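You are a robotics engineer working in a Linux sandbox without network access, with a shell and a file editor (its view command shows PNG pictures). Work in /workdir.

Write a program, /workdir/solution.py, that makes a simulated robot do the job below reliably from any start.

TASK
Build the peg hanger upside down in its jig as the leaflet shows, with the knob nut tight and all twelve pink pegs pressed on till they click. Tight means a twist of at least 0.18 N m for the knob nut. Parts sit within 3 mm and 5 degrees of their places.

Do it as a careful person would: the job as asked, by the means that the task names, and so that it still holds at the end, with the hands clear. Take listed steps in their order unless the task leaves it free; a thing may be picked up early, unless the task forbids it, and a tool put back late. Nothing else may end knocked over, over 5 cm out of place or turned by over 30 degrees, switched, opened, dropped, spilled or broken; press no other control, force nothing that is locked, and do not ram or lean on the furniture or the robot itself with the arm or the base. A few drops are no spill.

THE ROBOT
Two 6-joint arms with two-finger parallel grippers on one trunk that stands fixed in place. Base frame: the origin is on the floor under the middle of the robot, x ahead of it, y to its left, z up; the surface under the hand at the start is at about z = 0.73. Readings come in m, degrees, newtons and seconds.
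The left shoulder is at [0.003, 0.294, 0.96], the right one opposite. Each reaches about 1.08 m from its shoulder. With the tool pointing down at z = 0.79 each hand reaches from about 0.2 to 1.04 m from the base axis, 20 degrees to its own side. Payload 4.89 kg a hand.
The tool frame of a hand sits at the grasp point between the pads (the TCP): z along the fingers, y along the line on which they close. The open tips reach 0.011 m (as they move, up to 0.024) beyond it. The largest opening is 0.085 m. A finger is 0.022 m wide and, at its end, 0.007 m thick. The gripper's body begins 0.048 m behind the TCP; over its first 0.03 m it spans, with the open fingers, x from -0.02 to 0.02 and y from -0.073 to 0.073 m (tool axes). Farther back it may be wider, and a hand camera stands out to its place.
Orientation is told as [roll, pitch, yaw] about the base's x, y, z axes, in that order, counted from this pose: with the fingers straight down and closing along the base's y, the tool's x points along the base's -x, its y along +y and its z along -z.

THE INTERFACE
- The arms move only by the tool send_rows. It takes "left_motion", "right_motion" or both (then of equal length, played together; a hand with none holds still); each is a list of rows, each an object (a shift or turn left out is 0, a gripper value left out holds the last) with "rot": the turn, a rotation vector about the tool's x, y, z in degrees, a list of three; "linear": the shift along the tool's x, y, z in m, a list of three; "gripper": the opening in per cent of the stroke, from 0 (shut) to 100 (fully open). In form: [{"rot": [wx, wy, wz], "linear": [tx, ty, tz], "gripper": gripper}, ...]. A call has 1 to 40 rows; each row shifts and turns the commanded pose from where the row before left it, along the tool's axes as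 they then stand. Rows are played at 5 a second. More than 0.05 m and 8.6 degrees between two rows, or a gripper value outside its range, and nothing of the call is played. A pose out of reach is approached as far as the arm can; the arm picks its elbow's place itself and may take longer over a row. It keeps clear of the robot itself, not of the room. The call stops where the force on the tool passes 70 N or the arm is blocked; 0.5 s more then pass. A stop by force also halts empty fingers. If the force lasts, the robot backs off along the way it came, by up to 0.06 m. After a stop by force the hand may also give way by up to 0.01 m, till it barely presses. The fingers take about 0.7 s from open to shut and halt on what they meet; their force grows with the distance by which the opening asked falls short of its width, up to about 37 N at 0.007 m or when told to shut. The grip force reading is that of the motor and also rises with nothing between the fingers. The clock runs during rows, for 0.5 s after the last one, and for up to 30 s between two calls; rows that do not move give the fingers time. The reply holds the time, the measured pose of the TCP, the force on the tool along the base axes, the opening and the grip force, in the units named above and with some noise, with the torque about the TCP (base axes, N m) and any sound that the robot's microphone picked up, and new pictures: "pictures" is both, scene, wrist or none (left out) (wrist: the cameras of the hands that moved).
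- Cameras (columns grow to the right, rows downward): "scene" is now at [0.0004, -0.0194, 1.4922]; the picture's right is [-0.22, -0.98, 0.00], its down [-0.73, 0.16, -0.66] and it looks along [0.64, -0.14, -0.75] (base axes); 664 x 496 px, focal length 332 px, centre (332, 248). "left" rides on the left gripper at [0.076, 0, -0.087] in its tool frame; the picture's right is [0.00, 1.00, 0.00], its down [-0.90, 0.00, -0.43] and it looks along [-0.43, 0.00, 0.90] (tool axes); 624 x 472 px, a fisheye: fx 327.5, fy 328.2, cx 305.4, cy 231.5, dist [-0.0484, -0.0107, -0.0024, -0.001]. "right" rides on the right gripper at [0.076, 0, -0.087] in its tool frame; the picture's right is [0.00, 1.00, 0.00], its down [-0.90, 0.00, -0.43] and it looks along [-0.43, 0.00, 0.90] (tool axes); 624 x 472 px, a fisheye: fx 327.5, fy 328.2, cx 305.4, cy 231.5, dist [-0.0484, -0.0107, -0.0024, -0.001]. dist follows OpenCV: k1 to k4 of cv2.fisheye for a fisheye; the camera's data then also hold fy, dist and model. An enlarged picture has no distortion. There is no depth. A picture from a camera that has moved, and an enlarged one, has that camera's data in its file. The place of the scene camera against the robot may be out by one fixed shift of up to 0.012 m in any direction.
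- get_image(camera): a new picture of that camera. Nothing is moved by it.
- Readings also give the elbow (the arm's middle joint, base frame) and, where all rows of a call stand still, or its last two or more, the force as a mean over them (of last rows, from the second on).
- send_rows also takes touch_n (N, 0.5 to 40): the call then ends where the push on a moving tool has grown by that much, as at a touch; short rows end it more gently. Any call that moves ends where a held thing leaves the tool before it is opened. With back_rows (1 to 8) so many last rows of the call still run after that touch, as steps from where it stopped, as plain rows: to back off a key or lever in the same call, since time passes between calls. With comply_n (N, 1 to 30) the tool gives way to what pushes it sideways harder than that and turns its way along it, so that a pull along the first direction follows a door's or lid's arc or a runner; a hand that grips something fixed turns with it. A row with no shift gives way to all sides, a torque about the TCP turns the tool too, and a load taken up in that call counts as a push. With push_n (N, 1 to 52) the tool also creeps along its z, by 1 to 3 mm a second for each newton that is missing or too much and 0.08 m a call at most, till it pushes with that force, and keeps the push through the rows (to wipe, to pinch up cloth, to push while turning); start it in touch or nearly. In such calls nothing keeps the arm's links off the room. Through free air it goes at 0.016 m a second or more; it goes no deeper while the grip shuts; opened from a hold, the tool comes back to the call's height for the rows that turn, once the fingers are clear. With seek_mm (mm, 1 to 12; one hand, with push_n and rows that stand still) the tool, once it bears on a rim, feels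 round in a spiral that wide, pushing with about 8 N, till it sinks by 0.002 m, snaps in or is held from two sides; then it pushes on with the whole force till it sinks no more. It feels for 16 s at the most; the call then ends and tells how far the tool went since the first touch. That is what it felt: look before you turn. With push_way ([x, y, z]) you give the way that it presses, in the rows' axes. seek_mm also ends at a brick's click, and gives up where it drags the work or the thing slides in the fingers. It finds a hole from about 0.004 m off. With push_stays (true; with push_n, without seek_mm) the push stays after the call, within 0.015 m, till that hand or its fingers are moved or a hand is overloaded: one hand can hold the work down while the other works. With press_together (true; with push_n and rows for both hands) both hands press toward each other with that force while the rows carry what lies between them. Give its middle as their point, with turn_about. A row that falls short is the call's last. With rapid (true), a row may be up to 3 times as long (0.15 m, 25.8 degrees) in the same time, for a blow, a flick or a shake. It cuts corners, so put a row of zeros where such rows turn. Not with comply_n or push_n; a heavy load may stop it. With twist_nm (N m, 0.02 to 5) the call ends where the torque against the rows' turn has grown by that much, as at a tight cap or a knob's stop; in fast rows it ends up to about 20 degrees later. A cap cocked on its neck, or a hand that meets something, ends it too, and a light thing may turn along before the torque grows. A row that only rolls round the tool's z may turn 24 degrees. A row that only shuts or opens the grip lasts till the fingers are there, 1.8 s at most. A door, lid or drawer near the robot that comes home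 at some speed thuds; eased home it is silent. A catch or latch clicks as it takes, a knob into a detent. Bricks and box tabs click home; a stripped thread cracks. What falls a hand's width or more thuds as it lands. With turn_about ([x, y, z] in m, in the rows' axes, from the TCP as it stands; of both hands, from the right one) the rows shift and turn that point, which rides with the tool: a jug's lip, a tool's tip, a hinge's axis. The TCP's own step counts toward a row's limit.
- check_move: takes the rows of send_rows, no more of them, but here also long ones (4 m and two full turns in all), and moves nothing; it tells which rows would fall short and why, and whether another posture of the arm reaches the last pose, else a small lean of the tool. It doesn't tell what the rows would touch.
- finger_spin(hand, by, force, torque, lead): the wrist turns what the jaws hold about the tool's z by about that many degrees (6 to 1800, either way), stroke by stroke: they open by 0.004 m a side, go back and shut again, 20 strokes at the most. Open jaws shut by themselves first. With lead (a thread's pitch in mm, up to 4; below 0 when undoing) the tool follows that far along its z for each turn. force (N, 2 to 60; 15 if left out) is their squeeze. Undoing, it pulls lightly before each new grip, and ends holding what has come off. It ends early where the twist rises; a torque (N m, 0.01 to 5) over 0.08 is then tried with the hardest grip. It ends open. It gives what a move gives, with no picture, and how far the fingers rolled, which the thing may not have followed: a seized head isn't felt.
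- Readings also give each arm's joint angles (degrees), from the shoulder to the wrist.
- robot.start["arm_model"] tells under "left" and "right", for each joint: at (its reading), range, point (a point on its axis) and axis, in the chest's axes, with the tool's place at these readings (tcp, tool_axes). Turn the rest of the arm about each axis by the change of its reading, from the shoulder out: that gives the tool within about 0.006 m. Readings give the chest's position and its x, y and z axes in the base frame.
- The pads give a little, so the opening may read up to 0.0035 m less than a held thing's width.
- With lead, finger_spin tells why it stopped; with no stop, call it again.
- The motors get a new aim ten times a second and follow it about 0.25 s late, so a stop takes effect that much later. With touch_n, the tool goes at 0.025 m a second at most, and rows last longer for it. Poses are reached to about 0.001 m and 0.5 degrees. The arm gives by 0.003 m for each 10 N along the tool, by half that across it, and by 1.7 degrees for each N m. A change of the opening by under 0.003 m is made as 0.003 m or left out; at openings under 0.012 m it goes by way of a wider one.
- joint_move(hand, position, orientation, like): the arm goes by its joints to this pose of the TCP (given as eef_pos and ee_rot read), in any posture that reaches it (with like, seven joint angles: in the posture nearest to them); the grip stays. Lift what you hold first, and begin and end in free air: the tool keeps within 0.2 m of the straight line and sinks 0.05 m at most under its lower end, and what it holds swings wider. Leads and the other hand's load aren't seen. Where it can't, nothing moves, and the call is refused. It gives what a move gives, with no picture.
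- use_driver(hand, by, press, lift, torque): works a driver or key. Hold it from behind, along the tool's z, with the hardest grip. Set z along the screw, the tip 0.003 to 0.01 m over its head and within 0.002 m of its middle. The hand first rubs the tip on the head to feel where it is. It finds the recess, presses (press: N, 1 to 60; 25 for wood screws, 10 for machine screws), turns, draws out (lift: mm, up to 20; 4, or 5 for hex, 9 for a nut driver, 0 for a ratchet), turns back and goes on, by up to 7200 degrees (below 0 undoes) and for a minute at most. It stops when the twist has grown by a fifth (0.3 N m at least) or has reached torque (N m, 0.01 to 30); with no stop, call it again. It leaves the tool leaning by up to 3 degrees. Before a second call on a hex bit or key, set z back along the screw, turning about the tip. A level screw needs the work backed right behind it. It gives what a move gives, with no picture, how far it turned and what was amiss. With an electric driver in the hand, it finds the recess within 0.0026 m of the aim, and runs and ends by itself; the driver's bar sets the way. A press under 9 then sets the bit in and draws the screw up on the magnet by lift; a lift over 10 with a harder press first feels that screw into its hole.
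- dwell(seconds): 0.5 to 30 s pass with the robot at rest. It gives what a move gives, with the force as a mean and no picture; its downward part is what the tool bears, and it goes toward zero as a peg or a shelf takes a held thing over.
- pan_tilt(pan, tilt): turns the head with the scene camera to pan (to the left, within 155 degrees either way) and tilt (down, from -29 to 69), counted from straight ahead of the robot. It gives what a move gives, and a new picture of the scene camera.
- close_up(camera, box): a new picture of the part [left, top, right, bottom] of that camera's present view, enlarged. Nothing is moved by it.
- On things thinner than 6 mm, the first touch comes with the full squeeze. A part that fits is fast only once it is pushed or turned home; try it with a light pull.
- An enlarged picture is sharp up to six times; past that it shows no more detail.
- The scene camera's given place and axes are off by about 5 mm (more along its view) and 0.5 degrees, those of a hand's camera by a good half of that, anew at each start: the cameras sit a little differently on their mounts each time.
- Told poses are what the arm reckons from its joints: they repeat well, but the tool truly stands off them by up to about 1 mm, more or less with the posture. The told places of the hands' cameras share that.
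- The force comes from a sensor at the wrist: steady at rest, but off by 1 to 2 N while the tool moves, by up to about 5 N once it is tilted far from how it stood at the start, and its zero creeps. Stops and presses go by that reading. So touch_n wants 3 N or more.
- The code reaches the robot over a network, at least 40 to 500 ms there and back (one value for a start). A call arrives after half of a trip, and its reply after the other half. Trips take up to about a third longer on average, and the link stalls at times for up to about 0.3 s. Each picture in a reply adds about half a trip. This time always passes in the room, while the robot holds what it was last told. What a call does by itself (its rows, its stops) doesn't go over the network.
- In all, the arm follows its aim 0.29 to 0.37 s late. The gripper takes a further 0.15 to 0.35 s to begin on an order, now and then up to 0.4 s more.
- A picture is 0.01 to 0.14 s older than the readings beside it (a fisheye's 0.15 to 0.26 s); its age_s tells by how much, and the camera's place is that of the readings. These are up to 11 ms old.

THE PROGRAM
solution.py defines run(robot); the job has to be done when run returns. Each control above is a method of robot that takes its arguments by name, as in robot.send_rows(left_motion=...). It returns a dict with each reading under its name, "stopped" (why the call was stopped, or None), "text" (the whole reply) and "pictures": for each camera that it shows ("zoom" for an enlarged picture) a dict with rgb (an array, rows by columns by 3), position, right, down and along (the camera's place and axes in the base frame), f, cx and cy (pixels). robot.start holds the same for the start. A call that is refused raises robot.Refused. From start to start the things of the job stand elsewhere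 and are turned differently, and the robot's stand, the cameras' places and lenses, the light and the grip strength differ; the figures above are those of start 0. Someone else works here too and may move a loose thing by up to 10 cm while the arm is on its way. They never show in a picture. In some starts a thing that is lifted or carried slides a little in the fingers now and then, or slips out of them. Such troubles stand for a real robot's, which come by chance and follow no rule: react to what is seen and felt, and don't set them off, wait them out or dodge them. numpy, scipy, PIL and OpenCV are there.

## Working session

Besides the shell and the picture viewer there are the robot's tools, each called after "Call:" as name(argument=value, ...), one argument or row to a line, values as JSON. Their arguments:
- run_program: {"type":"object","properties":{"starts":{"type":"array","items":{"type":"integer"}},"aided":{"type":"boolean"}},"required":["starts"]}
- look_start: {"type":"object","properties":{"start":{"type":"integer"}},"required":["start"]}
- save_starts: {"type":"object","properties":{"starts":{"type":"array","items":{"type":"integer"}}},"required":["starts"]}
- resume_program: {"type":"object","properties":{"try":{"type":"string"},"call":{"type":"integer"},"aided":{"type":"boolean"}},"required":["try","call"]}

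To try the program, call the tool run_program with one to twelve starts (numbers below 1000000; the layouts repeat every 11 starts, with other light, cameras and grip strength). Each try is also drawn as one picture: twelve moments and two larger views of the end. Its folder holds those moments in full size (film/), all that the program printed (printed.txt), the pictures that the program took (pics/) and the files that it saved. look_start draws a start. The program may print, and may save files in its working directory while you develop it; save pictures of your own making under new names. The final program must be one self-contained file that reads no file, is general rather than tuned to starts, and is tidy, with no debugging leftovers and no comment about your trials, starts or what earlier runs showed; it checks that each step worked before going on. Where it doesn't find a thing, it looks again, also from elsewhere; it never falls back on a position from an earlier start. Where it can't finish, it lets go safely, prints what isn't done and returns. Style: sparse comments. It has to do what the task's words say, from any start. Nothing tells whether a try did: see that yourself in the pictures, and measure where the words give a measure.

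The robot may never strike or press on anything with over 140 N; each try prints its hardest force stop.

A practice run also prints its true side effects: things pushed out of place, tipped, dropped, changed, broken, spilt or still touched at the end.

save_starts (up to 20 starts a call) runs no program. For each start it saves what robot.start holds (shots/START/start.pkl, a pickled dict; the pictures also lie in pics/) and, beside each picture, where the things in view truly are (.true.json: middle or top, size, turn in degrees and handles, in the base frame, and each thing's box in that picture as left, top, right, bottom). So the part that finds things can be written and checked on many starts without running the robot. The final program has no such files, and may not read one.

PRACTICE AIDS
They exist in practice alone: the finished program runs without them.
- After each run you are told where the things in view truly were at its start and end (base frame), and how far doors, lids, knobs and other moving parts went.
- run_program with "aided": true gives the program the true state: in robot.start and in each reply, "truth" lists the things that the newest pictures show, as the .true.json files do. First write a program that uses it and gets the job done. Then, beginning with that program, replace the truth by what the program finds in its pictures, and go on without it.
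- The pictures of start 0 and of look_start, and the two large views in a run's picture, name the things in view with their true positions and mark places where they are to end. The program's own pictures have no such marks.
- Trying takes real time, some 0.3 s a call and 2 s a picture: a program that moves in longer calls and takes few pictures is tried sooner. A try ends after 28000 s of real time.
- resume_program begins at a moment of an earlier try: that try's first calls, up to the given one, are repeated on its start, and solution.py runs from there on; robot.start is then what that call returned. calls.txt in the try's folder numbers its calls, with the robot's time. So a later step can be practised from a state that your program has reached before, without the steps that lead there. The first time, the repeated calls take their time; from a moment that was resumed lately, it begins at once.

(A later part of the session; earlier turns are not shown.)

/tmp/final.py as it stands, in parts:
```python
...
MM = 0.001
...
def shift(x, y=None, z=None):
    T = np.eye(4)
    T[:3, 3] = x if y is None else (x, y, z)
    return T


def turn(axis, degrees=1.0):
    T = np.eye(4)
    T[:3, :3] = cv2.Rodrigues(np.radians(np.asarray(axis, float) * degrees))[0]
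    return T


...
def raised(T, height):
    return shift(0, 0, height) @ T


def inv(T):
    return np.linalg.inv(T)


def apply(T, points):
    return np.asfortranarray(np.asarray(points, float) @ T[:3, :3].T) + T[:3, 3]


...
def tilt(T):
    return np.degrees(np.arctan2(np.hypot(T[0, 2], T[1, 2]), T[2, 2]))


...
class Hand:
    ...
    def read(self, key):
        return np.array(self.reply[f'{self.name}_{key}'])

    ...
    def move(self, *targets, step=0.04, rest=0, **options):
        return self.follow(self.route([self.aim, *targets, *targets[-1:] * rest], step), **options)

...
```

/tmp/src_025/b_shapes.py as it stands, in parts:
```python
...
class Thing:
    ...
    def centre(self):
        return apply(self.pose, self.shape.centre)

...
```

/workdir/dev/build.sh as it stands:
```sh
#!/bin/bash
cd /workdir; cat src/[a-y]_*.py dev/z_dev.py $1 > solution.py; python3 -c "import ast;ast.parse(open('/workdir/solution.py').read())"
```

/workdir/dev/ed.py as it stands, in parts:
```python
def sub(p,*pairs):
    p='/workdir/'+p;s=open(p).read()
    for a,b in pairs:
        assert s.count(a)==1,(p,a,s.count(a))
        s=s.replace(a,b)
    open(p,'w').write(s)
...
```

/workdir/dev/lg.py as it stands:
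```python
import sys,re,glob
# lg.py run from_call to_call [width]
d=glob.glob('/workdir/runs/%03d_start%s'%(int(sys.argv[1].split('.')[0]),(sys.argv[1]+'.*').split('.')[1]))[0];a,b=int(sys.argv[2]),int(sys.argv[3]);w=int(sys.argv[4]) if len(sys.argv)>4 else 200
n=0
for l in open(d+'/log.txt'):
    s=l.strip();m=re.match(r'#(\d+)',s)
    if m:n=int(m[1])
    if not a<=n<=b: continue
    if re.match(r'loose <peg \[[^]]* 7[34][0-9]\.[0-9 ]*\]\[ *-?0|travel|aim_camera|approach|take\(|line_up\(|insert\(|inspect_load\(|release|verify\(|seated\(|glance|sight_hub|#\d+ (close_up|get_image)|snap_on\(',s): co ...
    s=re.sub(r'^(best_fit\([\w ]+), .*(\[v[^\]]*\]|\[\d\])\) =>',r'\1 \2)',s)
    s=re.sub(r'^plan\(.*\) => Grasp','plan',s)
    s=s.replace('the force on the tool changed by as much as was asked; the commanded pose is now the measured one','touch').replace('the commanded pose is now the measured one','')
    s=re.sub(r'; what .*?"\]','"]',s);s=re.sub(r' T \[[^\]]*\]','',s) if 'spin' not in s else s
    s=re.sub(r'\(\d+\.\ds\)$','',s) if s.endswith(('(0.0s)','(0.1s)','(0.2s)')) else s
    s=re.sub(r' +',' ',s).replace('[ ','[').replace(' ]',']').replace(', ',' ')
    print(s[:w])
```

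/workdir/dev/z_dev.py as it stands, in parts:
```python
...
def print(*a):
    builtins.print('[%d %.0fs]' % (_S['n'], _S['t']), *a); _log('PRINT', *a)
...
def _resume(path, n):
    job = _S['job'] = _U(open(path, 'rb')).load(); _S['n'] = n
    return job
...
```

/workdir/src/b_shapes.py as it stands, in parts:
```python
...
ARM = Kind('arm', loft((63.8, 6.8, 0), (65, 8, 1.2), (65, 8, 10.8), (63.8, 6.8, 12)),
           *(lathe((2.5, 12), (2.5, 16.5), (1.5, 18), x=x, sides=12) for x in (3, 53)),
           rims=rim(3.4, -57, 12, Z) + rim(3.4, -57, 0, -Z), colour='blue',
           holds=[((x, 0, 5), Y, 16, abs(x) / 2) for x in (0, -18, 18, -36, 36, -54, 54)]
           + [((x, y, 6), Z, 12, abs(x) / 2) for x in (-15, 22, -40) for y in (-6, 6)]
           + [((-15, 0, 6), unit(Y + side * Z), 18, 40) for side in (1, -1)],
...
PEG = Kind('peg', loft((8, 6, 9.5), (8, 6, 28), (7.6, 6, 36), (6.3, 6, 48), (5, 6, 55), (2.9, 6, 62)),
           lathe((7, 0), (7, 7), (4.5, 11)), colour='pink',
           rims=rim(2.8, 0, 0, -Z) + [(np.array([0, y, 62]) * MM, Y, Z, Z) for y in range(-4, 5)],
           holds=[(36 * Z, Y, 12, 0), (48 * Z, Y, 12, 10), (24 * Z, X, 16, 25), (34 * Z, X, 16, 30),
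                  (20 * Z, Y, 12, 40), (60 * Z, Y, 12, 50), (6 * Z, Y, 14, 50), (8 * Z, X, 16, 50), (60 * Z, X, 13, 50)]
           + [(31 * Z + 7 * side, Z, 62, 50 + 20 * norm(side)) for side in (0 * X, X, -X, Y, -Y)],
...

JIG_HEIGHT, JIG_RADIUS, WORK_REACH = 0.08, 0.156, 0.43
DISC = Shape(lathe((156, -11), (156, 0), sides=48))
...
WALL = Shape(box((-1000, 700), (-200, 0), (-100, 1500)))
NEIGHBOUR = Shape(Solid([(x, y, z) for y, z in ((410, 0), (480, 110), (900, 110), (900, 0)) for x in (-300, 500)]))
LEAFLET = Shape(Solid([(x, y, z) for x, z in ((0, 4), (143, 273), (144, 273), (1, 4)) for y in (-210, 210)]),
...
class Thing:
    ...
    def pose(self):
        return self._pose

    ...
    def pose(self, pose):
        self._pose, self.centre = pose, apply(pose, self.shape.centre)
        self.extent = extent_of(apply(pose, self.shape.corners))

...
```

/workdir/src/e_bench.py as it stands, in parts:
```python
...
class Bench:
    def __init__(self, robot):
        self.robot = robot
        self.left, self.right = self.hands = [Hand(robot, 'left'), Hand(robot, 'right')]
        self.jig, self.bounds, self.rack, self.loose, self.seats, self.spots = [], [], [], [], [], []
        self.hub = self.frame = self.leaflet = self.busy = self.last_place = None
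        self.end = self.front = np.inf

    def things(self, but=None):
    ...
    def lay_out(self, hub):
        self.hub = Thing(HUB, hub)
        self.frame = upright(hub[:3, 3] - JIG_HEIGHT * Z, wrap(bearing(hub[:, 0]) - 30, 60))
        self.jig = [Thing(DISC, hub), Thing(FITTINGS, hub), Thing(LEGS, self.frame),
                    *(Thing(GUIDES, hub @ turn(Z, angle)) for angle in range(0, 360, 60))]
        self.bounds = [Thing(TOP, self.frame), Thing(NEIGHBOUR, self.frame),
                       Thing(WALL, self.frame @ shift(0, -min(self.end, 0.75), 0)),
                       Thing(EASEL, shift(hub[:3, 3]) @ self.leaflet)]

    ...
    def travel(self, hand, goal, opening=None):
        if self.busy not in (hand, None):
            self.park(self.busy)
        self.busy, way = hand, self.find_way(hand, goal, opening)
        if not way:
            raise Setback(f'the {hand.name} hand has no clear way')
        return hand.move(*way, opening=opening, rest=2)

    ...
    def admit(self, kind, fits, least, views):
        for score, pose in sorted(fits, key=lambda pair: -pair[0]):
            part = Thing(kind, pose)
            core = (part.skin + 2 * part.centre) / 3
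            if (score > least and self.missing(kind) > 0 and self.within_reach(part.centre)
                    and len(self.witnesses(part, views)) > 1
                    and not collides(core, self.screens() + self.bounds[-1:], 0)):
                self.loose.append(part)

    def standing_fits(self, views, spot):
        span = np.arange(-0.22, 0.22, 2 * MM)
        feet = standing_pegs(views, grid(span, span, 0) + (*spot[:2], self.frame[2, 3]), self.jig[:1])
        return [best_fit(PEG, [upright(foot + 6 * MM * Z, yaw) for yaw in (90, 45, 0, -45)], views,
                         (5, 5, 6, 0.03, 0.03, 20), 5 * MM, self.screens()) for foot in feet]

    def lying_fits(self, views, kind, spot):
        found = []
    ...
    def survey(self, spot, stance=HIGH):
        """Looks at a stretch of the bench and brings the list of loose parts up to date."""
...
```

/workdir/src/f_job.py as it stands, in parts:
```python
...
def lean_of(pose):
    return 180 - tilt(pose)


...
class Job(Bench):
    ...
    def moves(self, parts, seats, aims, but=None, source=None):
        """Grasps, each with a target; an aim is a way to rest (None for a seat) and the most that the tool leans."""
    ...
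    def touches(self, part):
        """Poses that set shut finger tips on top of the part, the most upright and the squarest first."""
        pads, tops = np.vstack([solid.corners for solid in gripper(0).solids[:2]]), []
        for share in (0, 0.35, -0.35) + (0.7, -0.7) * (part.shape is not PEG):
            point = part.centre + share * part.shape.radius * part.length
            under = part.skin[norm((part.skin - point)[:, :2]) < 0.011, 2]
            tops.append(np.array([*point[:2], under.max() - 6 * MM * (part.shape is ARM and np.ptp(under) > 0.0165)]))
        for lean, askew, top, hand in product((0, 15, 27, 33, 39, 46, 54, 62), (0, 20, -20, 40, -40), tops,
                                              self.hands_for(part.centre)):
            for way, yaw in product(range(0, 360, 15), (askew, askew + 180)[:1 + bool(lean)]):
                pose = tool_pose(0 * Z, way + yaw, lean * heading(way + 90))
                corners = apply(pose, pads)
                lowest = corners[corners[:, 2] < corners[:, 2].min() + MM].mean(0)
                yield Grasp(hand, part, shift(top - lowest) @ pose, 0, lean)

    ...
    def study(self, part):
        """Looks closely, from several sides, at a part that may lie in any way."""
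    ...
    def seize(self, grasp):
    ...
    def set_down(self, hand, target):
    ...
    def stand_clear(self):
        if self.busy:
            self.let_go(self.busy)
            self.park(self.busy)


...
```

```bash
cd /workdir && python3 dev/lg.py 32.46 95 245 230 | grep -v '^study\|^choose\|^fit_part\|^seize\|best_fit(arm \[v[0-9]* v' | grep -A13 '^set_down' | cut -c1-200 | head -130
```

```text
set_down(left [663. 67. 747.3][40. 0. 0.])
#106 l 11 t 275.4 [0.624 0.0842 0.7883] [-49.8 0.0 -0.3] F [1.28 -3.31 -0.34] w 0.0121 36.6
best_fit(arm [v107]) [0.7045 [664.3 68.5 766.8][40.3 -1.5 1.5]] 
best_fit(arm [v107]) [0.7727 [661.4 77.2 775.1][38.6 -12.5 13.5]] (1.1s)
load <arm [-40.5 6. 25.6][-89.9 2.4 -180.]> moved [0.8 1.2 0.][0.1 -0. 2.1]
#108 l 16 {'touch_n': 4} t 280.2 [0.6246 0.0838 0.7588] [-50.2 1.6 -1.9] F [1.8 -2.9 0.0] w 0.0121 36.8 STOP ["stopped in row 13 (left hand): the force on the tool changed by as much as was asked; the
#109 l 1 t 282.0 [0.6246 0.0838 0.7589] [-50.2 1.5 -1.9] F [1.61 -3.03 0.25] w 0.0161 0.2
#110 l 12 t 285.2 [0.6259 0.1185 0.7661] [-50.2 1.5 -1.9] F [1.1 -4.2 1.2] w 0.0155 0.1
#111 l 5 t 287.0 [0.6257 0.1187 0.8157] [-50.2 1.5 -1.9] F [1.37 -3.5 -0.26] w 0.0161 0.1
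#112 l 19 t 291.6 [0.7569 0.093 0.8417] [20.9 10.1 64.5] F [-0.07 -0.41 0.4] w 0.0161 0.1
#114 l 8 t 294.2 [0.7281 0.1664 0.8221] [3.6 29.3 64.0] F [0.75 -2.17 0.09] w 0.0161 0.0
#116 l 8 t 296.9 [0.653 0.1667 0.838] [-20.3 14.6 56.8] F [0.92 -1.32 0.27] w 0.0161 0.1
plan(left <arm [663.1 58.8 738.2][94.6 -0.1 -2.1]> tool [684.7 49.9 765.2][4.6 0. -2.1] lean 5 open 0.030000000000000002 aside [0. 0. 22.] -> spot [663. 67. 747.3][40. 0. 0.]) (0.4s)
#118 l 15 t 303.5 [0.685 0.0497 0.8274] [4.5 0.0 -2.0] F [0.1 -0.45 0.35] w 0.0301 0.1
--
set_down(left [663. 67. 747.3][40. 0. 0.])
#124 l 11 t 314.4 [0.686 0.084 0.7879] [-49.7 -0.1 -0.1] F [0.98 -3.26 0.01] w 0.0121 36.3
best_fit(arm [v125]) [0.7702 [663.5 67.2 765.4][40.3 1.1 -1.5]] (0.3s)
load <arm [22.3 5.8 27.3][-90. -1.8 180.]> moved [-0.1 0.6 0.1][-0. 0. -2.]
#126 l 16 {'touch_n': 4} t 318.1 [0.6851 0.0843 0.7605] [-49.7 -1.0 1.4] F [1.8 -2.8 2.2] w 0.0121 36.9 STOP ["stopped in row 12 (left hand): the force on the tool changed by as much as was asked; the
#127 l 1 t 319.5 [0.6844 0.084 0.7616] [-49.8 -1.1 1.4] F [1.41 -3.1 3.22] w 0.0152 0.1
#128 l 12 t 322.7 [0.6834 0.1188 0.7673] [-50.1 -1.0 1.4] F [1.4 -3.0 -0.3] w 0.0161 0.1
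#129 l 5 t 324.5 [0.6832 0.1189 0.8178] [-50.1 -1.0 1.4] F [1.23 -3.1 -0.6] w 0.0161 0.1
#130 l 19 t 329.1 [0.7557 0.0941 0.843] [20.6 9.0 66.0] F [-0.18 -0.92 0.32] w 0.0161 0.1
#132 l 8 t 331.8 [0.7253 0.1678 0.8226] [4.5 29.3 66.4] F [0.56 -1.9 0.32] w 0.0161 0.0
#134 l 8 t 334.4 [0.6509 0.1673 0.8372] [-19.9 15.1 59.0] F [0.94 -1.28 -0.04] w 0.0161 0.1
plan(left <arm [664.6 50.3 737.4][-91.1 -0.3 4.7]> tool [682.4 58.2 765.3][1.1 10. -175.1] lean 10 open 0.030000000000000002 aside [0. 0. 22.] -> spot [663. 67. 747.3][-40. 0. 180.]) (0.6s)
#136 l 36 t 345.7 [0.6824 0.058 0.8272] [1.2 10.1 -175.2] F [0.23 0.15 0.28] w 0.0301 0.1
best_fit(arm [v137]) [0.9204 [664.7 50.2 737.9][-91. -0.6 4.6]] 
--
set_down(left [663. 67. 747.3][-40. 0. 180.])
#142 l 34 t 361.1 [0.6447 0.0848 0.7881] [-50.4 6.0 -7.6] F [1.56 -3.3 -0.03] w 0.0121 36.8
best_fit(arm [v143]) [0.9005 [663. 67.8 765.6][-39.9 1.2 -178.7]] 
load <arm [-22.8 5.9 24.][90.1 -11.4 -0.2]> moved [0.1 -0.4 0.][0.1 -0.2 1.8]
#144 l 16 {'touch_n': 4} t 364.8 [0.6461 0.0843 0.7586] [-50.3 7.2 -8.7] F [1.0 -4.3 1.4] w 0.0121 37.3 STOP ["stopped in row 13 (left hand): the force on the tool changed by as much as was asked; the
#145 l 1 t 366.4 [0.6462 0.0844 0.7593] [-50.0 7.3 -8.7] F [1.28 -3.25 2.44] w 0.0155 0.1
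#146 l 12 t 369.6 [0.6543 0.1178 0.7658] [-50.2 7.2 -8.7] F [1.3 -3.4 0.0] w 0.0161 0.1
#147 l 5 t 371.4 [0.6543 0.1178 0.816] [-50.2 7.2 -8.7] F [1.02 -3.31 -0.53] w 0.0161 0.0
#148 l 18 t 375.8 [0.7603 0.0907 0.8407] [20.6 11.6 60.0] F [0.4 -0.55 0.44] w 0.0161 0.0
#150 l 8 t 378.4 [0.7324 0.1638 0.8227] [1.4 29.7 58.5] F [0.68 -2.3 0.5] w 0.0161 0.0
#152 l 8 t 381.1 [0.6574 0.1647 0.8391] [-20.6 12.9 52.5] F [0.62 -1.43 0.18] w 0.0161 0.0
plan(left <arm [663.7 60. 737.2][-89. 0.1 178.8]> tool [645.1 54.8 765.1][-1. 10. -1.4] lean 10 open 0.030000000000000002 aside [0. 0. 22.] -> spot [663. 67. 747.3][-40. 0. 180.]) (0.4s)
#154 l 15 t 387.6 [0.6457 0.0542 0.8279] [-1.2 9.8 -1.4] F [0.23 -0.75 0.31] w 0.0301 0.1
best_fit(arm [v155]) [0.9483 [663.7 59.6 737.2][-89. -0. 179.]] 
--
set_down(left [663. 67. 747.3][-40. 0. 180.])
#160 l 11 t 398.3 [0.6445 0.0836 0.788] [-50.4 6.4 -7.8] F [1.09 -3.42 -0.06] w 0.0121 36.6
best_fit(arm [v161]) [0.871 [663. 66.8 765.7][-40. 1.5 -178.8]] 
load <arm [-23. 5.8 23.5][90. -12. 0.3]> moved [0.1 -0.6 0.2][0. 0.3 2.1]
#162 l 16 {'touch_n': 4} t 402.0 [0.6456 0.0834 0.7586] [-50.7 7.8 -8.9] F [0.7 -3.6 1.5] w 0.0121 37.2 STOP ["stopped in row 13 (left hand): the force on the tool changed by as much as was asked; the
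#163 l 1 t 403.4 [0.6456 0.0835 0.759] [-50.6 7.8 -8.8] F [1.0 -3.43 1.33] w 0.0161 0.2
#164 l 12 t 406.6 [0.6543 0.1168 0.766] [-50.7 7.8 -8.9] F [1.2 -3.5 -0.1] w 0.0161 0.1
#165 l 5 t 408.4 [0.6539 0.117 0.8164] [-50.7 7.8 -8.9] F [0.89 -3.13 0.07] w 0.0161 0.0
#166 l 18 t 412.8 [0.7607 0.0903 0.8405] [20.5 11.2 60.3] F [-0.12 -0.22 0.44] w 0.0161 0.1
#168 l 8 t 415.4 [0.732 0.1635 0.8222] [2.0 29.6 59.1] F [1.03 -2.26 0.67] w 0.0161 0.1
#170 l 8 t 418.2 [0.6569 0.1644 0.8393] [-20.3 12.8 52.7] F [1.01 -1.51 0.34] w 0.0161 0.1
plan(left <arm [662.9 59.8 737.8][-89.2 0.2 177.7]> tool [644.3 55. 765.6][-0.9 10. -2.4] lean 10 open 0.030000000000000002 aside [0. 0. 22.] -> spot [663. 67. 747.3][-40. 0. 180.]) (0.4s)
#172 l 15 t 424.4 [0.6442 0.055 0.8288] [-1.0 10.0 -2.6] F [0.37 -0.42 0.9] w 0.0301 0.1
best_fit(arm [v173]) [0.9282 [662.8 59.6 738.][-89.1 0.2 177.9]] 
--
set_down(left [663. 67. 747.3][-40. 0. 180.])
#178 l 11 t 435.0 [0.6448 0.084 0.7881] [-50.6 6.5 -7.7] F [0.87 -3.78 -0.71] w 0.0121 36.5
best_fit(arm [v179]) [0.8964 [663.2 67. 765.7][-39.8 1.6 -178.5]] (0.3s)
load <arm [-23.1 5.8 23.7][89.9 -12.2 0.4]> moved [-0.3 -0.5 0.2][-0. 0.4 2.1]
#180 l 16 {'touch_n': 4} t 438.8 [0.6451 0.0844 0.7592] [-50.5 8.1 -9.3] F [1.7 -3.0 0.9] w 0.0121 36.9 STOP ["stopped in row 12 (left hand): the force on the tool changed by as much as was asked; the
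#181 l 1 t 440.1 [0.6451 0.0845 0.7592] [-51.0 8.1 -9.4] F [1.14 -3.54 0.47] w 0.0161 0.1
#182 l 12 t 443.3 [0.6536 0.117 0.7669] [-51.0 8.1 -9.4] F [1.1 -4.0 0.0] w 0.0161 0.1
#183 l 5 t 445.1 [0.6543 0.1171 0.8173] [-51.0 8.1 -9.4] F [0.85 -3.66 0.09] w 0.0161 0.1
#184 l 18 t 449.5 [0.7606 0.0907 0.84] [20.6 11.2 60.0] F [-0.21 -0.74 0.31] w 0.0161 0.1
#186 l 8 t 452.1 [0.7324 0.1638 0.8216] [1.6 29.8 58.7] F [0.74 -2.11 0.29] w 0.0161 0.0
#188 l 8 t 454.8 [0.6572 0.1639 0.8394] [-20.4 12.5 52.5] F [0.8 -1.79 0.18] w 0.0161 0.1
plan(left <arm [662.6 59.4 737.5][-89. 0.2 177.1]> tool [643.9 54.8 765.4][-1.1 10. -3.1] lean 10 open 0.030000000000000002 aside [0. 0. 22.] -> spot [663. 67. 747.3][-40. 0. 180.]) (0.4s)
#190 l 15 t 461.3 [0.6443 0.0545 0.8279] [-0.9 10.2 -2.8] F [-0.16 -0.61 0.34] w 0.0301 0.0
best_fit(arm [v191]) [0.9275 [662.3 59.2 737.6][-88.9 0.1 177.2]] 
--
set_down(left [663. 67. 747.3][-40. 0. 180.])
#196 l 11 t 472.6 [0.6445 0.0849 0.7891] [-50.5 6.7 -8.0] F [0.75 -3.44 -0.08] w 0.0121 36.8
best_fit(arm [v197]) [0.8893 [662.7 67.5 766.3][-40. 1.5 -178.6]] 
load <arm [-23.1 5.8 24.2][89.9 -12.5 0.3]> moved [0.1 -0.6 0.2][-0. 0.3 2.1]
#198 l 16 {'touch_n': 4} t 476.4 [0.6458 0.0844 0.7593] [-50.9 8.1 -9.2] F [1.0 -3.3 0.6] w 0.0121 36.4 STOP ["stopped in row 13 (left hand): the force on the tool changed by as much as was asked; the
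#199 l 1 t 478.3 [0.6458 0.0844 0.7593] [-50.9 8.2 -9.2] F [1.15 -3.3 0.16] w 0.0161 0.0
#200 l 12 t 481.5 [0.6539 0.1178 0.7663] [-50.9 8.2 -9.2] F [1.1 -3.7 -0.4] w 0.0161 0.0
#201 l 5 t 483.3 [0.6545 0.1177 0.8165] [-50.9 8.2 -9.2] F [0.89 -2.89 -0.19] w 0.0161 0.1
#202 l 18 t 487.7 [0.7613 0.0909 0.8408] [20.8 11.2 60.2] F [-0.09 -0.89 0.4] w 0.0161 0.1
#204 l 8 t 490.4 [0.7322 0.1634 0.8224] [2.0 29.6 59.0] F [0.8 -2.18 0.03] w 0.0161 0.1
#206 l 8 t 493.1 [0.6566 0.1643 0.8402] [-20.2 12.7 52.7] F [0.57 -1.4 0.05] w 0.0161 0.0
plan(left <arm [662.9 59.6 737.5][-89.1 0.2 177.9]> tool [644.2 54.6 765.3][-0.9 10. -2.2] lean 10 open 0.030000000000000002 aside [0. 0. 22.] -> spot [663. 67. 747.3][-40. 0. 180.]) (0.6s)
#208 l 15 t 500.3 [0.6444 0.0547 0.828] [-0.8 10.1 -2.4] F [0.24 -0.55 0.8] w 0.0301 0.0
best_fit(arm [v209]) [0.9415 [663. 59.5 737.4][-89.1 0. 178.1]] 
--
set_down(left [663. 67. 747.3][-40. 0. 180.])
#214 l 11 t 510.9 [0.6448 0.0835 0.7886] [-50.4 6.7 -8.0] F [1.01 -3.29 -0.11] w 0.0121 36.8
best_fit(arm [v215]) [0.8849 [663.1 66.7 766.3][-40.1 1.5 -178.7]] (0.3s)
load <arm [-23. 5.8 23.4][89.9 -12.4 0.3]> moved [-0. -0.6 0.2][0. 0.3 2.1]
#216 l 16 {'touch_n': 4} t 514.7 [0.6457 0.0838 0.7588] [-50.7 7.9 -9.2] F [0.6 -3.5 0.0] w 0.0121 36.8 STOP ["stopped in row 13 (left hand): the force on the tool changed by as much as was asked; the
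#217 l 1 t 516.5 [0.6456 0.0838 0.7589] [-50.7 7.9 -9.2] F [0.57 -3.24 0.25] w 0.0161 0.1
#218 l 12 t 519.7 [0.6548 0.1172 0.7657] [-50.7 7.9 -9.2] F [0.9 -3.9 -0.5] w 0.0161 0.0
#219 l 5 t 521.5 [0.6547 0.1172 0.8164] [-50.7 7.9 -9.2] F [0.74 -3.16 -0.29] w 0.0161 0.0
#220 l 18 t 526.0 [0.7608 0.0902 0.8401] [20.5 11.5 60.1] F [-0.37 -0.74 0.34] w 0.0161 0.0
#222 l 8 t 528.7 [0.7326 0.1636 0.8221] [1.7 29.8 58.9] F [0.54 -2.36 0.43] w 0.0161 0.1
#224 l 8 t 531.3 [0.6574 0.1643 0.8394] [-20.3 13.0 52.6] F [0.63 -1.59 0.15] w 0.0161 0.1
plan(left <arm [662.5 58.6 737.2][-89.1 0.3 177.6]> tool [643.8 53.8 765.][-0.9 10. -2.6] lean 10 open 0.030000000000000002 aside [0. 0. 22.] -> spot [663. 67. 747.3][-40. 0. 180.]) (0.6s)
#226 l 15 t 538.7 [0.6439 0.0532 0.8277] [-0.9 10.0 -2.6] F [0.77 -0.62 0.26] w 0.0301 0.1
best_fit(arm [v227]) [0.9381 [662.9 58.5 737.3][-89.1 0.2 177.6]] 
--
set_down(left [663. 67. 747.3][-40. 0. 180.])
#232 l 11 t 549.6 [0.6443 0.0845 0.7887] [-50.2 6.7 -8.1] F [1.07 -3.89 0.33] w 0.0121 37.1
best_fit(arm [v233]) [0.9075 [663.2 67.7 766.2][-40.3 1.5 -178.8]] (0.3s)
load <arm [-23.7 5.8 23.4][89.9 -12.3 0.3]> moved [-0.5 -0.7 0.2][-0. 0.3 2.]
#234 l 16 {'touch_n': 4} t 553.5 [0.6455 0.0843 0.7585] [-50.6 8.1 -9.6] F [1.3 -3.6 0.8] w 0.0121 37.4 STOP ["stopped in row 13 (left hand): the force on the tool changed by as much as was asked; the
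#235 l 1 t 555.3 [0.6442 0.0844 0.7586] [-50.6 8.1 -9.5] F [1.52 -3.56 0.39] w 0.0161 0.1
#236 l 12 t 558.5 [0.6534 0.1173 0.7663] [-50.6 8.1 -9.6] F [1.8 -3.9 -0.7] w 0.0161 0.0
#237 l 5 t 560.3 [0.6535 0.1172 0.8156] [-50.6 8.1 -9.6] F [1.09 -3.34 -0.19] w 0.0161 0.1
#238 l 18 t 564.7 [0.7615 0.092 0.8409] [20.7 11.6 60.1] F [-0.34 -0.97 0.42] w 0.0161 0.1
#240 l 8 t 567.3 [0.7327 0.1638 0.8226] [1.5 29.6 58.7] F [0.75 -2.37 0.3] w 0.0161 0.1
#242 l 8 t 570.0 [0.6575 0.1645 0.8396] [-20.4 12.8 52.5] F [0.99 -1.01 0.28] w 0.0161 0.0
plan(left <arm [663.6 70.6 730.1][0.1 0.1 177.6]> tool [685.1 69.8 756.8][0.1 -10. 177.6] lean 10 open 0.024 aside [0. 0. 22.] -> seat [520.2 -225.1 810.][0. 0. -90.]) 
#244 l 37 t 580.8 [0.6852 0.0695 0.8195] [0.3 -10.0 177.4] F [0.69 -0.69 0.39] w 0.0239 0.1
best_fit(arm [v245]) [0.9292 [663.4 70.3 729.7][0.1 0.2 177.6]] 
```

```bash
cd /workdir && ls runs/032_start46/job*.pkl | tr '\n' ' ' && cat > /tmp/e.py <<'E'
exec(open('/workdir/dev/ed.py').read())
sub('src/b_shapes.py',
("JIG_HEIGHT, JIG_RADIUS, WORK_REACH = 0.08, 0.156, 0.43","JIG_HEIGHT, JIG_RADIUS, WORK_REACH = 0.08, 0.156, 0.48"),
("((410, 0), (480, 110), (900, 110), (900, 0))","((0, 0), (70, 110), (500, 110), (500, 0))"))
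sub('src/e_bench.py',
("        self.end = self.front = np.inf\n","        self.end, self.front, self.border = np.inf, np.inf, 0.41\n"),
("Thing(NEIGHBOUR, self.frame),\n","Thing(NEIGHBOUR, self.frame @ shift(0, self.border, 0)),\n"),
("""                self.loose.append(part)

""","""                self.loose.append(part)
                self.make_room(part)

    def make_room(self, part):
        \"\"\"The neighbouring workplace begins no nearer than a finger's room beyond the part.\"\"\"
        self.border = max(self.border, apply(inv(self.frame), part.skin)[:, 1].max() + 0.022)
        self.bounds[1].pose = self.frame @ shift(0, self.border, 0)

"""))
sub('src/f_job.py',
("""        for share in (0, 0.35, -0.35) + (0.7, -0.7) * (part.shape is not PEG):
""","""        for share in (0, 0.35, -0.35) + (0.58, -0.58, 0.72, -0.72) * (part.shape is not PEG):
"""),
("""            tops.append(np.array([*point[:2], under.max() - 6 * MM * (part.shape is ARM and np.ptp(under) > 0.0165)]))
""","""            on_a_pin = part.shape is ARM and tilt(part.pose) < 10 and np.ptp(under) > 15 * MM
            tops += [np.array([*point[:2], under.max()])] * (not on_a_pin)
"""))
E
python3 /tmp/e.py
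cat > /tmp/x.py <<'E'
def _main(robot):
    job = _resume('/workdir/runs/032_start46/job147.pkl', 147); S = job.seats
    job.border = 0.41; job.make_room(job.loose[0])
    seats = S[:6]
    part = job.loose[-1]
    base = list(ARM.holds)
    def look():
        nonlocal part
        score = job.study(part)
        if score < 0.8:
            job.loose.remove(part); job.survey(np.array([*part.centre[:2], 0.73])); part = job.loose[-1]; score = job.study(part)
        return score
    def do(rest, lean):
        g = next(job.moves([part], seats, [(rest, lean)]), None)
        if g is None: return None
        job.travel(g.hand, raised(g.entry[0], 0.04), g.opening)
        job.loose.remove(g.part); job.seize(g); g.hand.move(*g.exit, step=0.005, touch_n=18); job.set_down(g.hand, g.target)
        return g
    look()
    for y, t in [(8, 40), (8, 40), (7, 40), (8, 37), (8.7, 40), (8, 43), (7.5, 40), (8, 40), (8, 37), (8.7, 37), (7, 43), (8, 40)]:
        for _ in range(3):
            if 80 < tilt(part.pose) < 100: break
            ARM.holds = base
            do(turn(X, 56) if tilt(part.pose) < 10 else turn(X, 90), 60) or do(turn(X, -56) if tilt(part.pose) < 10 else turn(X, -90), 60)
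            part = job.loose[-1]; look()
        ARM.holds = [(np.array([x, s * y, 6]) * MM, Z, 12 * MM, abs(x) / 2) for x in (-15, 22, -40) for s in (-1, 1)]
        before = np.round(Rotation.from_matrix(part.pose[:3, :3]).as_euler('xyz', degrees=True))
        g = do(turn(X, t), 91 - t) or do(turn(X, -t), 91 - t) or do(turn(X, t), 64) or do(turn(X, -t), 64)
        part = job.loose[-1]; s = look()
        print('TOPPLE', y, t, 'before', before, 'lean', round(lean_of(g.pose)), '-> tilt', round(tilt(part.pose)), round(s, 2))
    job.stand_clear()
E
dev/build.sh /tmp/x.py; sed -n 85,106p dev/z_dev.py
```

```text
runs/032_start46/job041.pkl runs/032_start46/job048.pkl runs/032_start46/job056.pkl runs/032_start46/job073.pkl runs/032_start46/job087.pkl runs/032_start46/job093.pkl runs/032_start46/job111.pkl runs/032_start46/job129.pkl runs/032_start46/job147.pkl runs/032_start46/job165.pkl runs/032_start46/job183.pkl runs/032_start46/job201.pkl runs/032_start46/job219.pkl runs/032_start46/job237.pkl runs/032_start46/job256.pkl runs/032_start46/job269.pkl runs/032_start46/job271.pkl runs/032_start46/job283.pkl runs/032_start46/job296.pkl runs/032_start46/job313.pkl runs/032_start46/job326.pkl runs/032_start46/job339.pkl runs/032_start46/job346.pkl runs/032_start46/job360.pkl runs/032_start46/job362.pkl runs/032_start46/job375.pkl runs/032_start46/job379.pkl runs/032_start46/job394.pkl runs/032_start46/job408.pkl runs/032_start46/job422.pkl runs/032_start46/job436.pkl runs/032_start46/job450.pkl runs/032_start46/job464.pkl runs/032_start46/job478.pkl runs/032_start46/job485.pkl runs/032_start46/job500.pkl runs/032_start46/job514.pkl runs/032_start46/job528.pkl runs/032_start46/job542.pkl runs/032_start46/job556.pkl runs/032_start46/job570.pkl     if isinstance(owner, dict):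 owner[name] = g
    else: setattr(owner, name, g)
_CHECKPOINTS = ('fit_part', 'tighten', 'recover', 'audit', 'finish')
_SKIP = 'confirm crowded note_failure parking things lay_out screens from_hub hands_for reaches clear level_of within_reach missing grasps find_access way_out pinches rim_grasps placings moves seat_targets spot_targets build likeliest admit circle find_way witnesses stock hemmed_in touches drags on_bench'.split()
for _c in (Bench, Job):
    for _n, _f in list(vars(_c).items()):
        if callable(_f) and not _n.startswith('_') and _n not in _SKIP: _trace(_c, _n, _n in ('plan',))
for _n in ('best_fit', 'solve_mount', 'bench_end'): _trace(globals(), _n, True)
_jinit = Bench.__init__
def _job(s, robot): _jinit(s, robot); _S['job'] = s
Bench.__init__ = _job
_run = run
def run(robot):
    _S['robot'] = _Logged(robot)
    try: _main(_S['robot'])
    except Exception: traceback.print_exc(file=_LOG); builtins.print(traceback.format_exc())
    print('end, cpu %.0f' % time.process_time())
def _resume(path, n):
    job = _S['job'] = _U(open(path, 'rb')).load(); _S['n'] = n
    return job
def _main(robot): _run(robot)
def _go_on(path, n, recover=False, upto=9):
```

```bash
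cd /workdir && sed -i "s/_SKIP = 'confirm /_SKIP = 'make_room confirm /" dev/z_dev.py && dev/build.sh /tmp/x.py
```

```text
(no output)
```

Call:
resume_program(
  try="032_start46",
  call=147,
)

```text
start 46: the program ran to its end; ended at 599 s after 86 calls; force stops 0; side effects: none; picture: runs/033_start46/film.png
truly, at the start (base frame, m): hanger arm middle [0.414, 0.019, 0.739], turned 3.0 degrees; hanger arm middle [0.429, 0.121, 0.739], turned -24.0 degrees; hanger arm middle [0.385, 0.213, 0.739], turned 8.0 degrees; hanger arm middle [0.662, 0.061, 0.739], turned 10.0 degrees; hanger arm middle [0.636, 0.106, 0.739], turned 0.0 degrees; hanger arm middle [0.614, 0.163, 0.739], turned 16.0 degrees; hub cover middle [0.383, -0.334, 0.738], turned -117.0 degrees; knob nut middle [0.43, -0.486, 0.738], turned -95.0 degrees; hanger peg middle [0.5, -0.343, 0.771], turned -90.0 degrees; hanger peg middle [0.5, -0.389, 0.771], turned -90.0 degrees; hanger peg middle [0.5, -0.435, 0.771], turned -90.0 degrees; hanger peg middle [0.5, -0.481, 0.771], turned -90.0 degrees; hanger peg middle [0.57, -0.343, 0.771], turned -90.0 degrees; hanger peg middle [0.57, -0.389, 0.771], turned -90.0 degrees; hanger peg middle [0.57, -0.435, 0.771], turned -90.0 degrees; hanger peg middle [0.57, -0.481, 0.771], turned -90.0 degrees
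truly, at the end (base frame, m): hanger arm middle [0.414, 0.019, 0.739], turned 3.0 degrees; hanger arm middle [0.429, 0.121, 0.739], turned -24.0 degrees; hanger arm middle [0.385, 0.213, 0.739], turned 8.0 degrees; hanger arm middle [0.664, 0.051, 0.739], turned 180.0 degrees; hanger arm middle [0.639, 0.148, 0.739], turned 3.0 degrees; hanger arm middle [0.613, 0.168, 0.739], turned 13.0 degrees; hub cover middle [0.383, -0.334, 0.738], turned -117.0 degrees; knob nut middle [0.43, -0.486, 0.738], turned -95.0 degrees; hanger peg middle [0.5, -0.343, 0.771], turned -90.0 degrees; hanger peg middle [0.5, -0.389, 0.771], turned -90.0 degrees; hanger peg middle [0.5, -0.435, 0.771], turned -90.0 degrees; hanger peg middle [0.5, -0.481, 0.771], turned -90.0 degrees; hanger peg middle [0.57, -0.343, 0.771], turned -90.0 degrees; hanger peg middle [0.57, -0.389, 0.771], turned -90.0 degrees; hanger peg middle [0.57, -0.435, 0.771], turned -90.0 degrees; hanger peg middle [0.57, -0.481, 0.771], turned -90.0 degrees
[170 418s] TOPPLE 8 40 before [-89.   0. 179.] lean 1 -> tilt 0 0.89
Traceback (most recent call last):
  File "solution.py", line 1762, in run
    try: _main(_S['robot'])
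         ~~~~~^^^^^^^^^^^^^
  File "solution.py", line 1823, in _main
    print('TOPPLE', y, t, 'before', before, 'lean', round(lean_of(g.pose)), '-> tilt', round(tilt(part.pose)), round(s, 2))
                                                                  ^^^^^^
AttributeError: 'NoneType' object has no attribute 'pose'

[233 599s] end, cpu 16
```

```bash
cd /workdir; python3 dev/lg.py 33.46 147 240 200 | grep -v '^study(\|^choose\|^fit_part\|^seize' | grep -A9 '^set_down\|^best_fit(arm \[v[0-9]* v' | grep -v "l [678] t" | cut -c1-170 | head -90
```

```text
best_fit(arm [v149 v151 v153]) [0.9075 [663.6 59.8 737.6][-89.4 0.1 178.8]] (1.4s)
best_fit(arm [v149 v151 v153]) [0.6082 [663.6 52.3 731.][-0.1 -0.1 178.9]] (0.3s)
study => 0.9075 (1.9s)
#154 l 14 t 387.3 [0.6786 0.0531 0.8285] [-0.8 -0.1 -1.1] F [0.11 -0.48 0.06] w 0.0301 0.0
#155 l 1 t 388.3 [0.6783 0.0532 0.8191] [-0.8 -0.1 -1.1] F [0.3 -0.5 0.3] w 0.0301 0.0
#156 l 8 {'touch_n': 6} t 391.4 [0.6786 0.0535 0.7668] [-0.8 -0.1 -1.1] F [0.4 -0.2 1.1] w 0.0301 0.0
#157 l 1 t 392.8 [0.6786 0.0536 0.7669] [-0.8 -0.1 -1.1] F [0.36 -0.15 1.24] w 0.0121 36.6
#158 l 6 {'touch_n': 18} t 394.7 [0.6786 0.0534 0.7888] [-0.8 -0.1 -1.1] F [0.1 -0.7 -0.5] w 0.0121 36.6
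set_down(left [663. 67. 747.3][-40. 0. 180.])
#159 l 11 t 397.7 [0.6781 0.0853 0.7894] [-50.0 -0.1 -0.1] F [1.04 -3.51 -0.16] w 0.0121 37.4
best_fit(arm [v160]) [0.923 [662.9 67.2 765.8][-40. -0.7 178.8]] 
load <arm [15.1 5.9 29.][90. 1.4 0.1]> moved [0.1 0.1 0.1][-0. 0.1 -1.4]
#161 l 16 {'touch_n': 4} t 401.5 [0.6783 0.0851 0.7591] [-50.0 -0.7 1.0] F [0.9 -3.5 -0.1] w 0.0121 37.1 STOP ["stopped in row 13 (left hand): the force on the tool chang
#162 l 1 t 402.9 [0.6783 0.0851 0.7591] [-50.1 -0.7 1.0] F [1.17 -3.43 -0.18] w 0.0161 0.1
#163 l 12 t 406.1 [0.6769 0.1198 0.7656] [-50.1 -0.7 1.0] F [0.9 -3.6 -0.3] w 0.0161 0.0
#164 l 5 t 407.8 [0.6765 0.1196 0.8156] [-50.1 -0.7 1.0] F [0.97 -3.09 -0.31] w 0.0161 0.1
#165 l 19 t 412.4 [0.7557 0.0942 0.8441] [20.5 9.2 65.9] F [-0.05 -0.68 0.6] w 0.0161 0.1
--
best_fit(arm [v166 v168 v170]) [0.7852 [663.5 65.9 730.1][15.7 0.1 -179.2]] (1.4s)
best_fit(arm [v166 v168 v170]) [0.8918 [663.5 68. 729.7][0. 0.1 -179.2]] (0.3s)
study => 0.8918 (1.8s)
PRINT TOPPLE 8 40 before [-89. 0. 179.] lean 1 -> tilt 0 0.89
#171 l 37 t 429.0 [0.721 0.0686 0.819] [-0.1 -9.7 -179.0] F [0.22 -0.3 0.3] w 0.0341 0.0
#172 l 1 t 430.0 [0.7212 0.0686 0.8085] [-0.1 -9.7 -179.0] F [0.7 -0.7 1.0] w 0.0341 0.0
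#173 l 7 {'touch_n': 6} t 433.0 [0.7211 0.0686 0.7566] [-0.1 -9.7 -179.0] F [0.4 -0.2 0.6] w 0.0341 0.0
#174 l 1 t 434.4 [0.7212 0.0686 0.7566] [-0.2 -10.2 -179.0] F [0.53 -0.58 0.55] w 0.0161 37.1
#175 l 6 {'touch_n': 18} t 436.4 [0.721 0.0684 0.7792] [-0.2 -10.1 -179.0] F [0.5 -1.1 -0.2] w 0.0161 36.9
set_down(left [663. 53.7 748.9][56. 0. 180.])
#176 l 40 t 445.2 [0.7209 0.0734 0.8538] [14.0 41.6 95.0] F [1.2 -2.6 -0.1] w 0.0161 36.4
#177 l 16 t 449.1 [0.7208 0.0757 0.7813] [56.4 -5.7 171.6] F [1.45 -3.54 -0.34] w 0.0161 37.0
best_fit(arm [v178]) [0.9338 [662.6 53.6 766.1][56. 0.1 -179.8]] (0.3s)
load <arm [-52.4 0.2 36.7][-179.9 -10.3 180.]> moved [0.5 0.2 -0.3][0.1 0.1 0.]
#179 l 16 {'touch_n': 4} t 452.7 [0.7211 0.0755 0.7567] [56.4 -5.7 171.6] F [1.1 -3.5 0.6] w 0.0161 36.4 STOP ["stopped in row 11 (left hand): the force on the tool chang
#180 l 1 t 454.1 [0.7211 0.0755 0.7572] [56.5 -5.6 171.5] F [0.79 -4.09 1.68] w 0.0201 0.1
#181 l 12 t 457.2 [0.7282 0.1101 0.762] [56.4 -5.6 171.6] F [0.4 -4.3 -0.1] w 0.0201 0.1
#182 l 5 t 459.0 [0.7284 0.1099 0.8124] [56.4 -5.7 171.6] F [1.28 -3.35 -0.12] w 0.0201 0.2
#183 l 40 t 467.9 [0.6849 0.0589 0.8623] [-9.3 -10.9 -93.4] F [0.9 -0.7 0.4] w 0.0201 0.1
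--
best_fit(arm [v185 v187 v189]) [0.7815 [664.4 45.7 730.8][20.6 -0.1 179.7]] (1.3s)
best_fit(arm [v185 v187 v189]) [0.9086 [664.4 48.4 729.9][0.3 0. 179.8]] (0.3s)
study => 0.9086 (1.8s)
#190 l 12 t 483.7 [0.7221 0.0485 0.819] [0.5 -10.2 179.6] F [-0.04 -0.96 0.6] w 0.0341 0.1
#191 l 1 t 484.6 [0.7222 0.0482 0.8094] [0.5 -10.2 179.6] F [0.4 -1.1 0.5] w 0.0341 0.1
#192 l 8 {'touch_n': 6} t 487.7 [0.7222 0.0481 0.757] [0.5 -10.2 179.6] F [0.2 -0.8 0.3] w 0.0341 0.1
#193 l 1 t 489.6 [0.7222 0.0481 0.757] [0.0 -10.1 179.6] F [0.18 -0.58 0.16] w 0.0161 36.9
#194 l 6 {'touch_n': 18} t 491.6 [0.7224 0.0481 0.7786] [0.0 -10.0 179.6] F [-0.3 -0.7 -0.1] w 0.0161 36.4
set_down(left [663. 53.7 748.9][56. 0. 180.])
#195 l 40 t 500.5 [0.7216 0.0682 0.8661] [7.0 42.0 85.0] F [0.8 -2.8 -0.3] w 0.0161 37.0
#196 l 18 t 504.9 [0.7208 0.0758 0.7818] [56.4 -5.5 171.3] F [1.67 -3.93 -0.58] w 0.0161 36.6
best_fit(arm [v197]) [0.9344 [662.5 53.6 766.5][56.1 0. -180.]] (0.3s)
load <arm [-52.5 0.5 36.9][-179.9 -10.3 179.7]> moved [0.4 0.5 -0.5][0.1 0.2 0.3]
#198 l 16 {'touch_n': 4} t 508.4 [0.7214 0.0757 0.7565] [56.4 -5.5 171.3] F [0.8 -3.8 0.7] w 0.0161 36.6 STOP ["stopped in row 11 (left hand): the force on the tool chang
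#199 l 1 t 509.8 [0.7214 0.076 0.757] [56.4 -5.5 171.3] F [0.46 -4.23 1.85] w 0.0201 0.1
#200 l 12 t 513.0 [0.7284 0.1103 0.7622] [56.4 -5.5 171.3] F [0.9 -4.0 0.0] w 0.0201 0.2
#201 l 5 t 514.7 [0.7282 0.1103 0.8123] [56.4 -5.5 171.3] F [0.84 -3.04 -0.05] w 0.0201 0.1
#202 l 40 t 523.5 [0.6854 0.0588 0.8624] [-9.1 -11.0 -93.7] F [0.4 -1.3 0.6] w 0.0201 0.2
--
best_fit(arm [v204 v206 v208]) [0.9179 [664.4 48.2 729.9][1. 0. 179.6]] (1.3s)
best_fit(arm [v204 v206 v208]) [0.9179 [664.4 48.3 729.9][0.3 0. 179.6]] 
study => 0.9179 (1.8s)
#209 l 12 t 539.2 [0.722 0.0475 0.8192] [0.2 -9.8 179.6] F [0.39 -0.77 0.08] w 0.0341 0.1
#210 l 1 t 540.2 [0.7219 0.0477 0.8096] [0.2 -9.8 179.6] F [0.3 -1.1 0.5] w 0.0341 0.0
#211 l 8 {'touch_n': 6} t 543.2 [0.7222 0.0478 0.7573] [0.2 -9.8 179.6] F [-0.2 -0.4 0.8] w 0.0341 0.1
#212 l 1 t 544.8 [0.7222 0.0478 0.7574] [0.2 -9.8 179.6] F [-0.1 -0.66 0.84] w 0.0161 36.8
#213 l 6 {'touch_n': 18} t 546.8 [0.7223 0.0476 0.7794] [0.2 -9.8 179.6] F [-0.2 -0.2 -0.4] w 0.0161 36.8
set_down(left [663. 53.7 748.9][56. 0. 180.])
#214 l 40 t 555.7 [0.7209 0.0685 0.8664] [7.1 42.1 85.2] F [1.3 -3.3 -0.6] w 0.0161 36.4
#215 l 18 t 560.1 [0.7202 0.0755 0.7823] [56.4 -5.5 171.7] F [1.48 -3.5 -0.29] w 0.0161 37.1
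best_fit(arm [v216]) [0.9333 [661.7 53.1 766.8][56.1 0.1 179.9]] (0.3s)
load <arm [-52.7 0.2 36.9][-180. -10. -179.9]> moved [0.5 0.2 -0.3][0. 0.2 -0.1]
#217 l 16 {'touch_n': 4} t 563.6 [0.7215 0.0753 0.7565] [56.4 -5.5 171.7] F [0.8 -3.5 1.0] w 0.0161 36.8 STOP ["stopped in row 11 (left hand): the force on the tool chang
#218 l 1 t 565.4 [0.7214 0.0753 0.7569] [56.5 -5.5 171.7] F [0.7 -4.02 2.36] w 0.0201 0.1
#219 l 12 t 568.5 [0.7279 0.1103 0.7628] [56.4 -5.5 171.7] F [1.2 -3.3 0.2] w 0.0201 0.0
#220 l 5 t 570.3 [0.7279 0.1101 0.8122] [56.4 -5.5 171.7] F [1.27 -3.39 -0.17] w 0.0201 0.0
#221 l 40 t 579.1 [0.6856 0.0584 0.8624] [-9.2 -11.1 -93.3] F [0.7 -1.4 -0.3] w 0.0201 0.1
--
best_fit(arm [v223 v225 v227]) [0.7782 [664.1 48.1 731.1][21.6 -0.1 179.5]] (1.7s)
best_fit(arm [v223 v225 v227]) [0.9147 [664.1 51. 730.1][0.3 0. 179.5]] (0.3s)
study => 0.9147 (2.2s)
#228 l 9 t 593.7 [0.6745 -0.0065 0.8567] [-13.6 -5.3 -153.0] F [0.09 0.21 0.8] w 0.0201 0.2
best_fit(arm [v229 v231 v233]) [0.7996 [664. 48.3 731.][19.7 -0. 179.5]] (1.6s)
best_fit(arm [v229 v231 v233]) [0.9225 [664. 50.9 729.8][-0. 0. 179.5]] (0.5s)
study => 0.9225 (2.3s)
Traceback (most recent call last):
File "solution.py" line 1762 in run
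try: _main(_S['robot'])
~~~~~^^^^^^^^^^^^^
File "solution.py" line 1823 in _main
print('TOPPLE' y t 'before' before 'lean' round(lean_of(g.pose)) '-> tilt' round(tilt(part.pose)) round(s 2))
^^^^^^
```

```bash
cd /workdir && sed -i 's/            ARM.holds = base/            ARM.holds = [(np.array([x, 0, 11]) * MM, Y, 16 * MM, abs(x) \/ 2) for x in (-18, 25, -36)]/' /tmp/x.py && dev/build.sh /tmp/x.py
```

```text
(no output)
```

Call:
resume_program(
  try="032_start46",
  call=147,
)

```text
start 46: the program ran to its end; ended at 462 s after 47 calls; force stops 0; side effects: none; picture: runs/034_start46/film.png
truly, at the start (base frame, m): hanger arm middle [0.414, 0.019, 0.739], turned 3.0 degrees; hanger arm middle [0.429, 0.121, 0.739], turned -24.0 degrees; hanger arm middle [0.385, 0.213, 0.739], turned 8.0 degrees; hanger arm middle [0.662, 0.061, 0.739], turned 10.0 degrees; hanger arm middle [0.636, 0.106, 0.739], turned 0.0 degrees; hanger arm middle [0.614, 0.163, 0.739], turned 16.0 degrees; hub cover middle [0.383, -0.334, 0.738], turned -117.0 degrees; knob nut middle [0.43, -0.486, 0.738], turned -95.0 degrees; hanger peg middle [0.5, -0.343, 0.771], turned -90.0 degrees; hanger peg middle [0.5, -0.389, 0.771], turned -90.0 degrees; hanger peg middle [0.5, -0.435, 0.771], turned -90.0 degrees; hanger peg middle [0.5, -0.481, 0.771], turned -90.0 degrees; hanger peg middle [0.57, -0.343, 0.771], turned -90.0 degrees; hanger peg middle [0.57, -0.389, 0.771], turned -90.0 degrees; hanger peg middle [0.57, -0.435, 0.771], turned -90.0 degrees; hanger peg middle [0.57, -0.481, 0.771], turned -90.0 degrees
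truly, at the end (base frame, m): hanger arm middle [0.414, 0.019, 0.739], turned 3.0 degrees; hanger arm middle [0.429, 0.121, 0.739], turned -24.0 degrees; hanger arm middle [0.385, 0.213, 0.739], turned 8.0 degrees; hanger arm middle [0.663, 0.068, 0.739], turned -179.0 degrees; hanger arm middle [0.64, 0.148, 0.739], turned 3.0 degrees; hanger arm middle [0.613, 0.168, 0.739], turned 13.0 degrees; hub cover middle [0.383, -0.334, 0.738], turned -117.0 degrees; knob nut middle [0.43, -0.486, 0.738], turned -95.0 degrees; hanger peg middle [0.5, -0.343, 0.771], turned -90.0 degrees; hanger peg middle [0.5, -0.389, 0.771], turned -90.0 degrees; hanger peg middle [0.5, -0.435, 0.771], turned -90.0 degrees; hanger peg middle [0.5, -0.481, 0.771], turned -90.0 degrees; hanger peg middle [0.57, -0.343, 0.771], turned -90.0 degrees; hanger peg middle [0.57, -0.389, 0.771], turned -90.0 degrees; hanger peg middle [0.57, -0.435, 0.771], turned -90.0 degrees; hanger peg middle [0.57, -0.481, 0.771], turned -90.0 degrees
[170 418s] TOPPLE 8 40 before [-89.   0. 179.] lean 1 -> tilt 0 0.89
Traceback (most recent call last):
  File "solution.py", line 1762, in run
    try: _main(_S['robot'])
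         ~~~~~^^^^^^^^^^^^^
  File "solution.py", line 1823, in _main
    print('TOPPLE', y, t, 'before', before, 'lean', round(lean_of(g.pose)), '-> tilt', round(tilt(part.pose)), round(s, 2))
                                                                  ^^^^^^
AttributeError: 'NoneType' object has no attribute 'pose'

[194 462s] end, cpu 16
```

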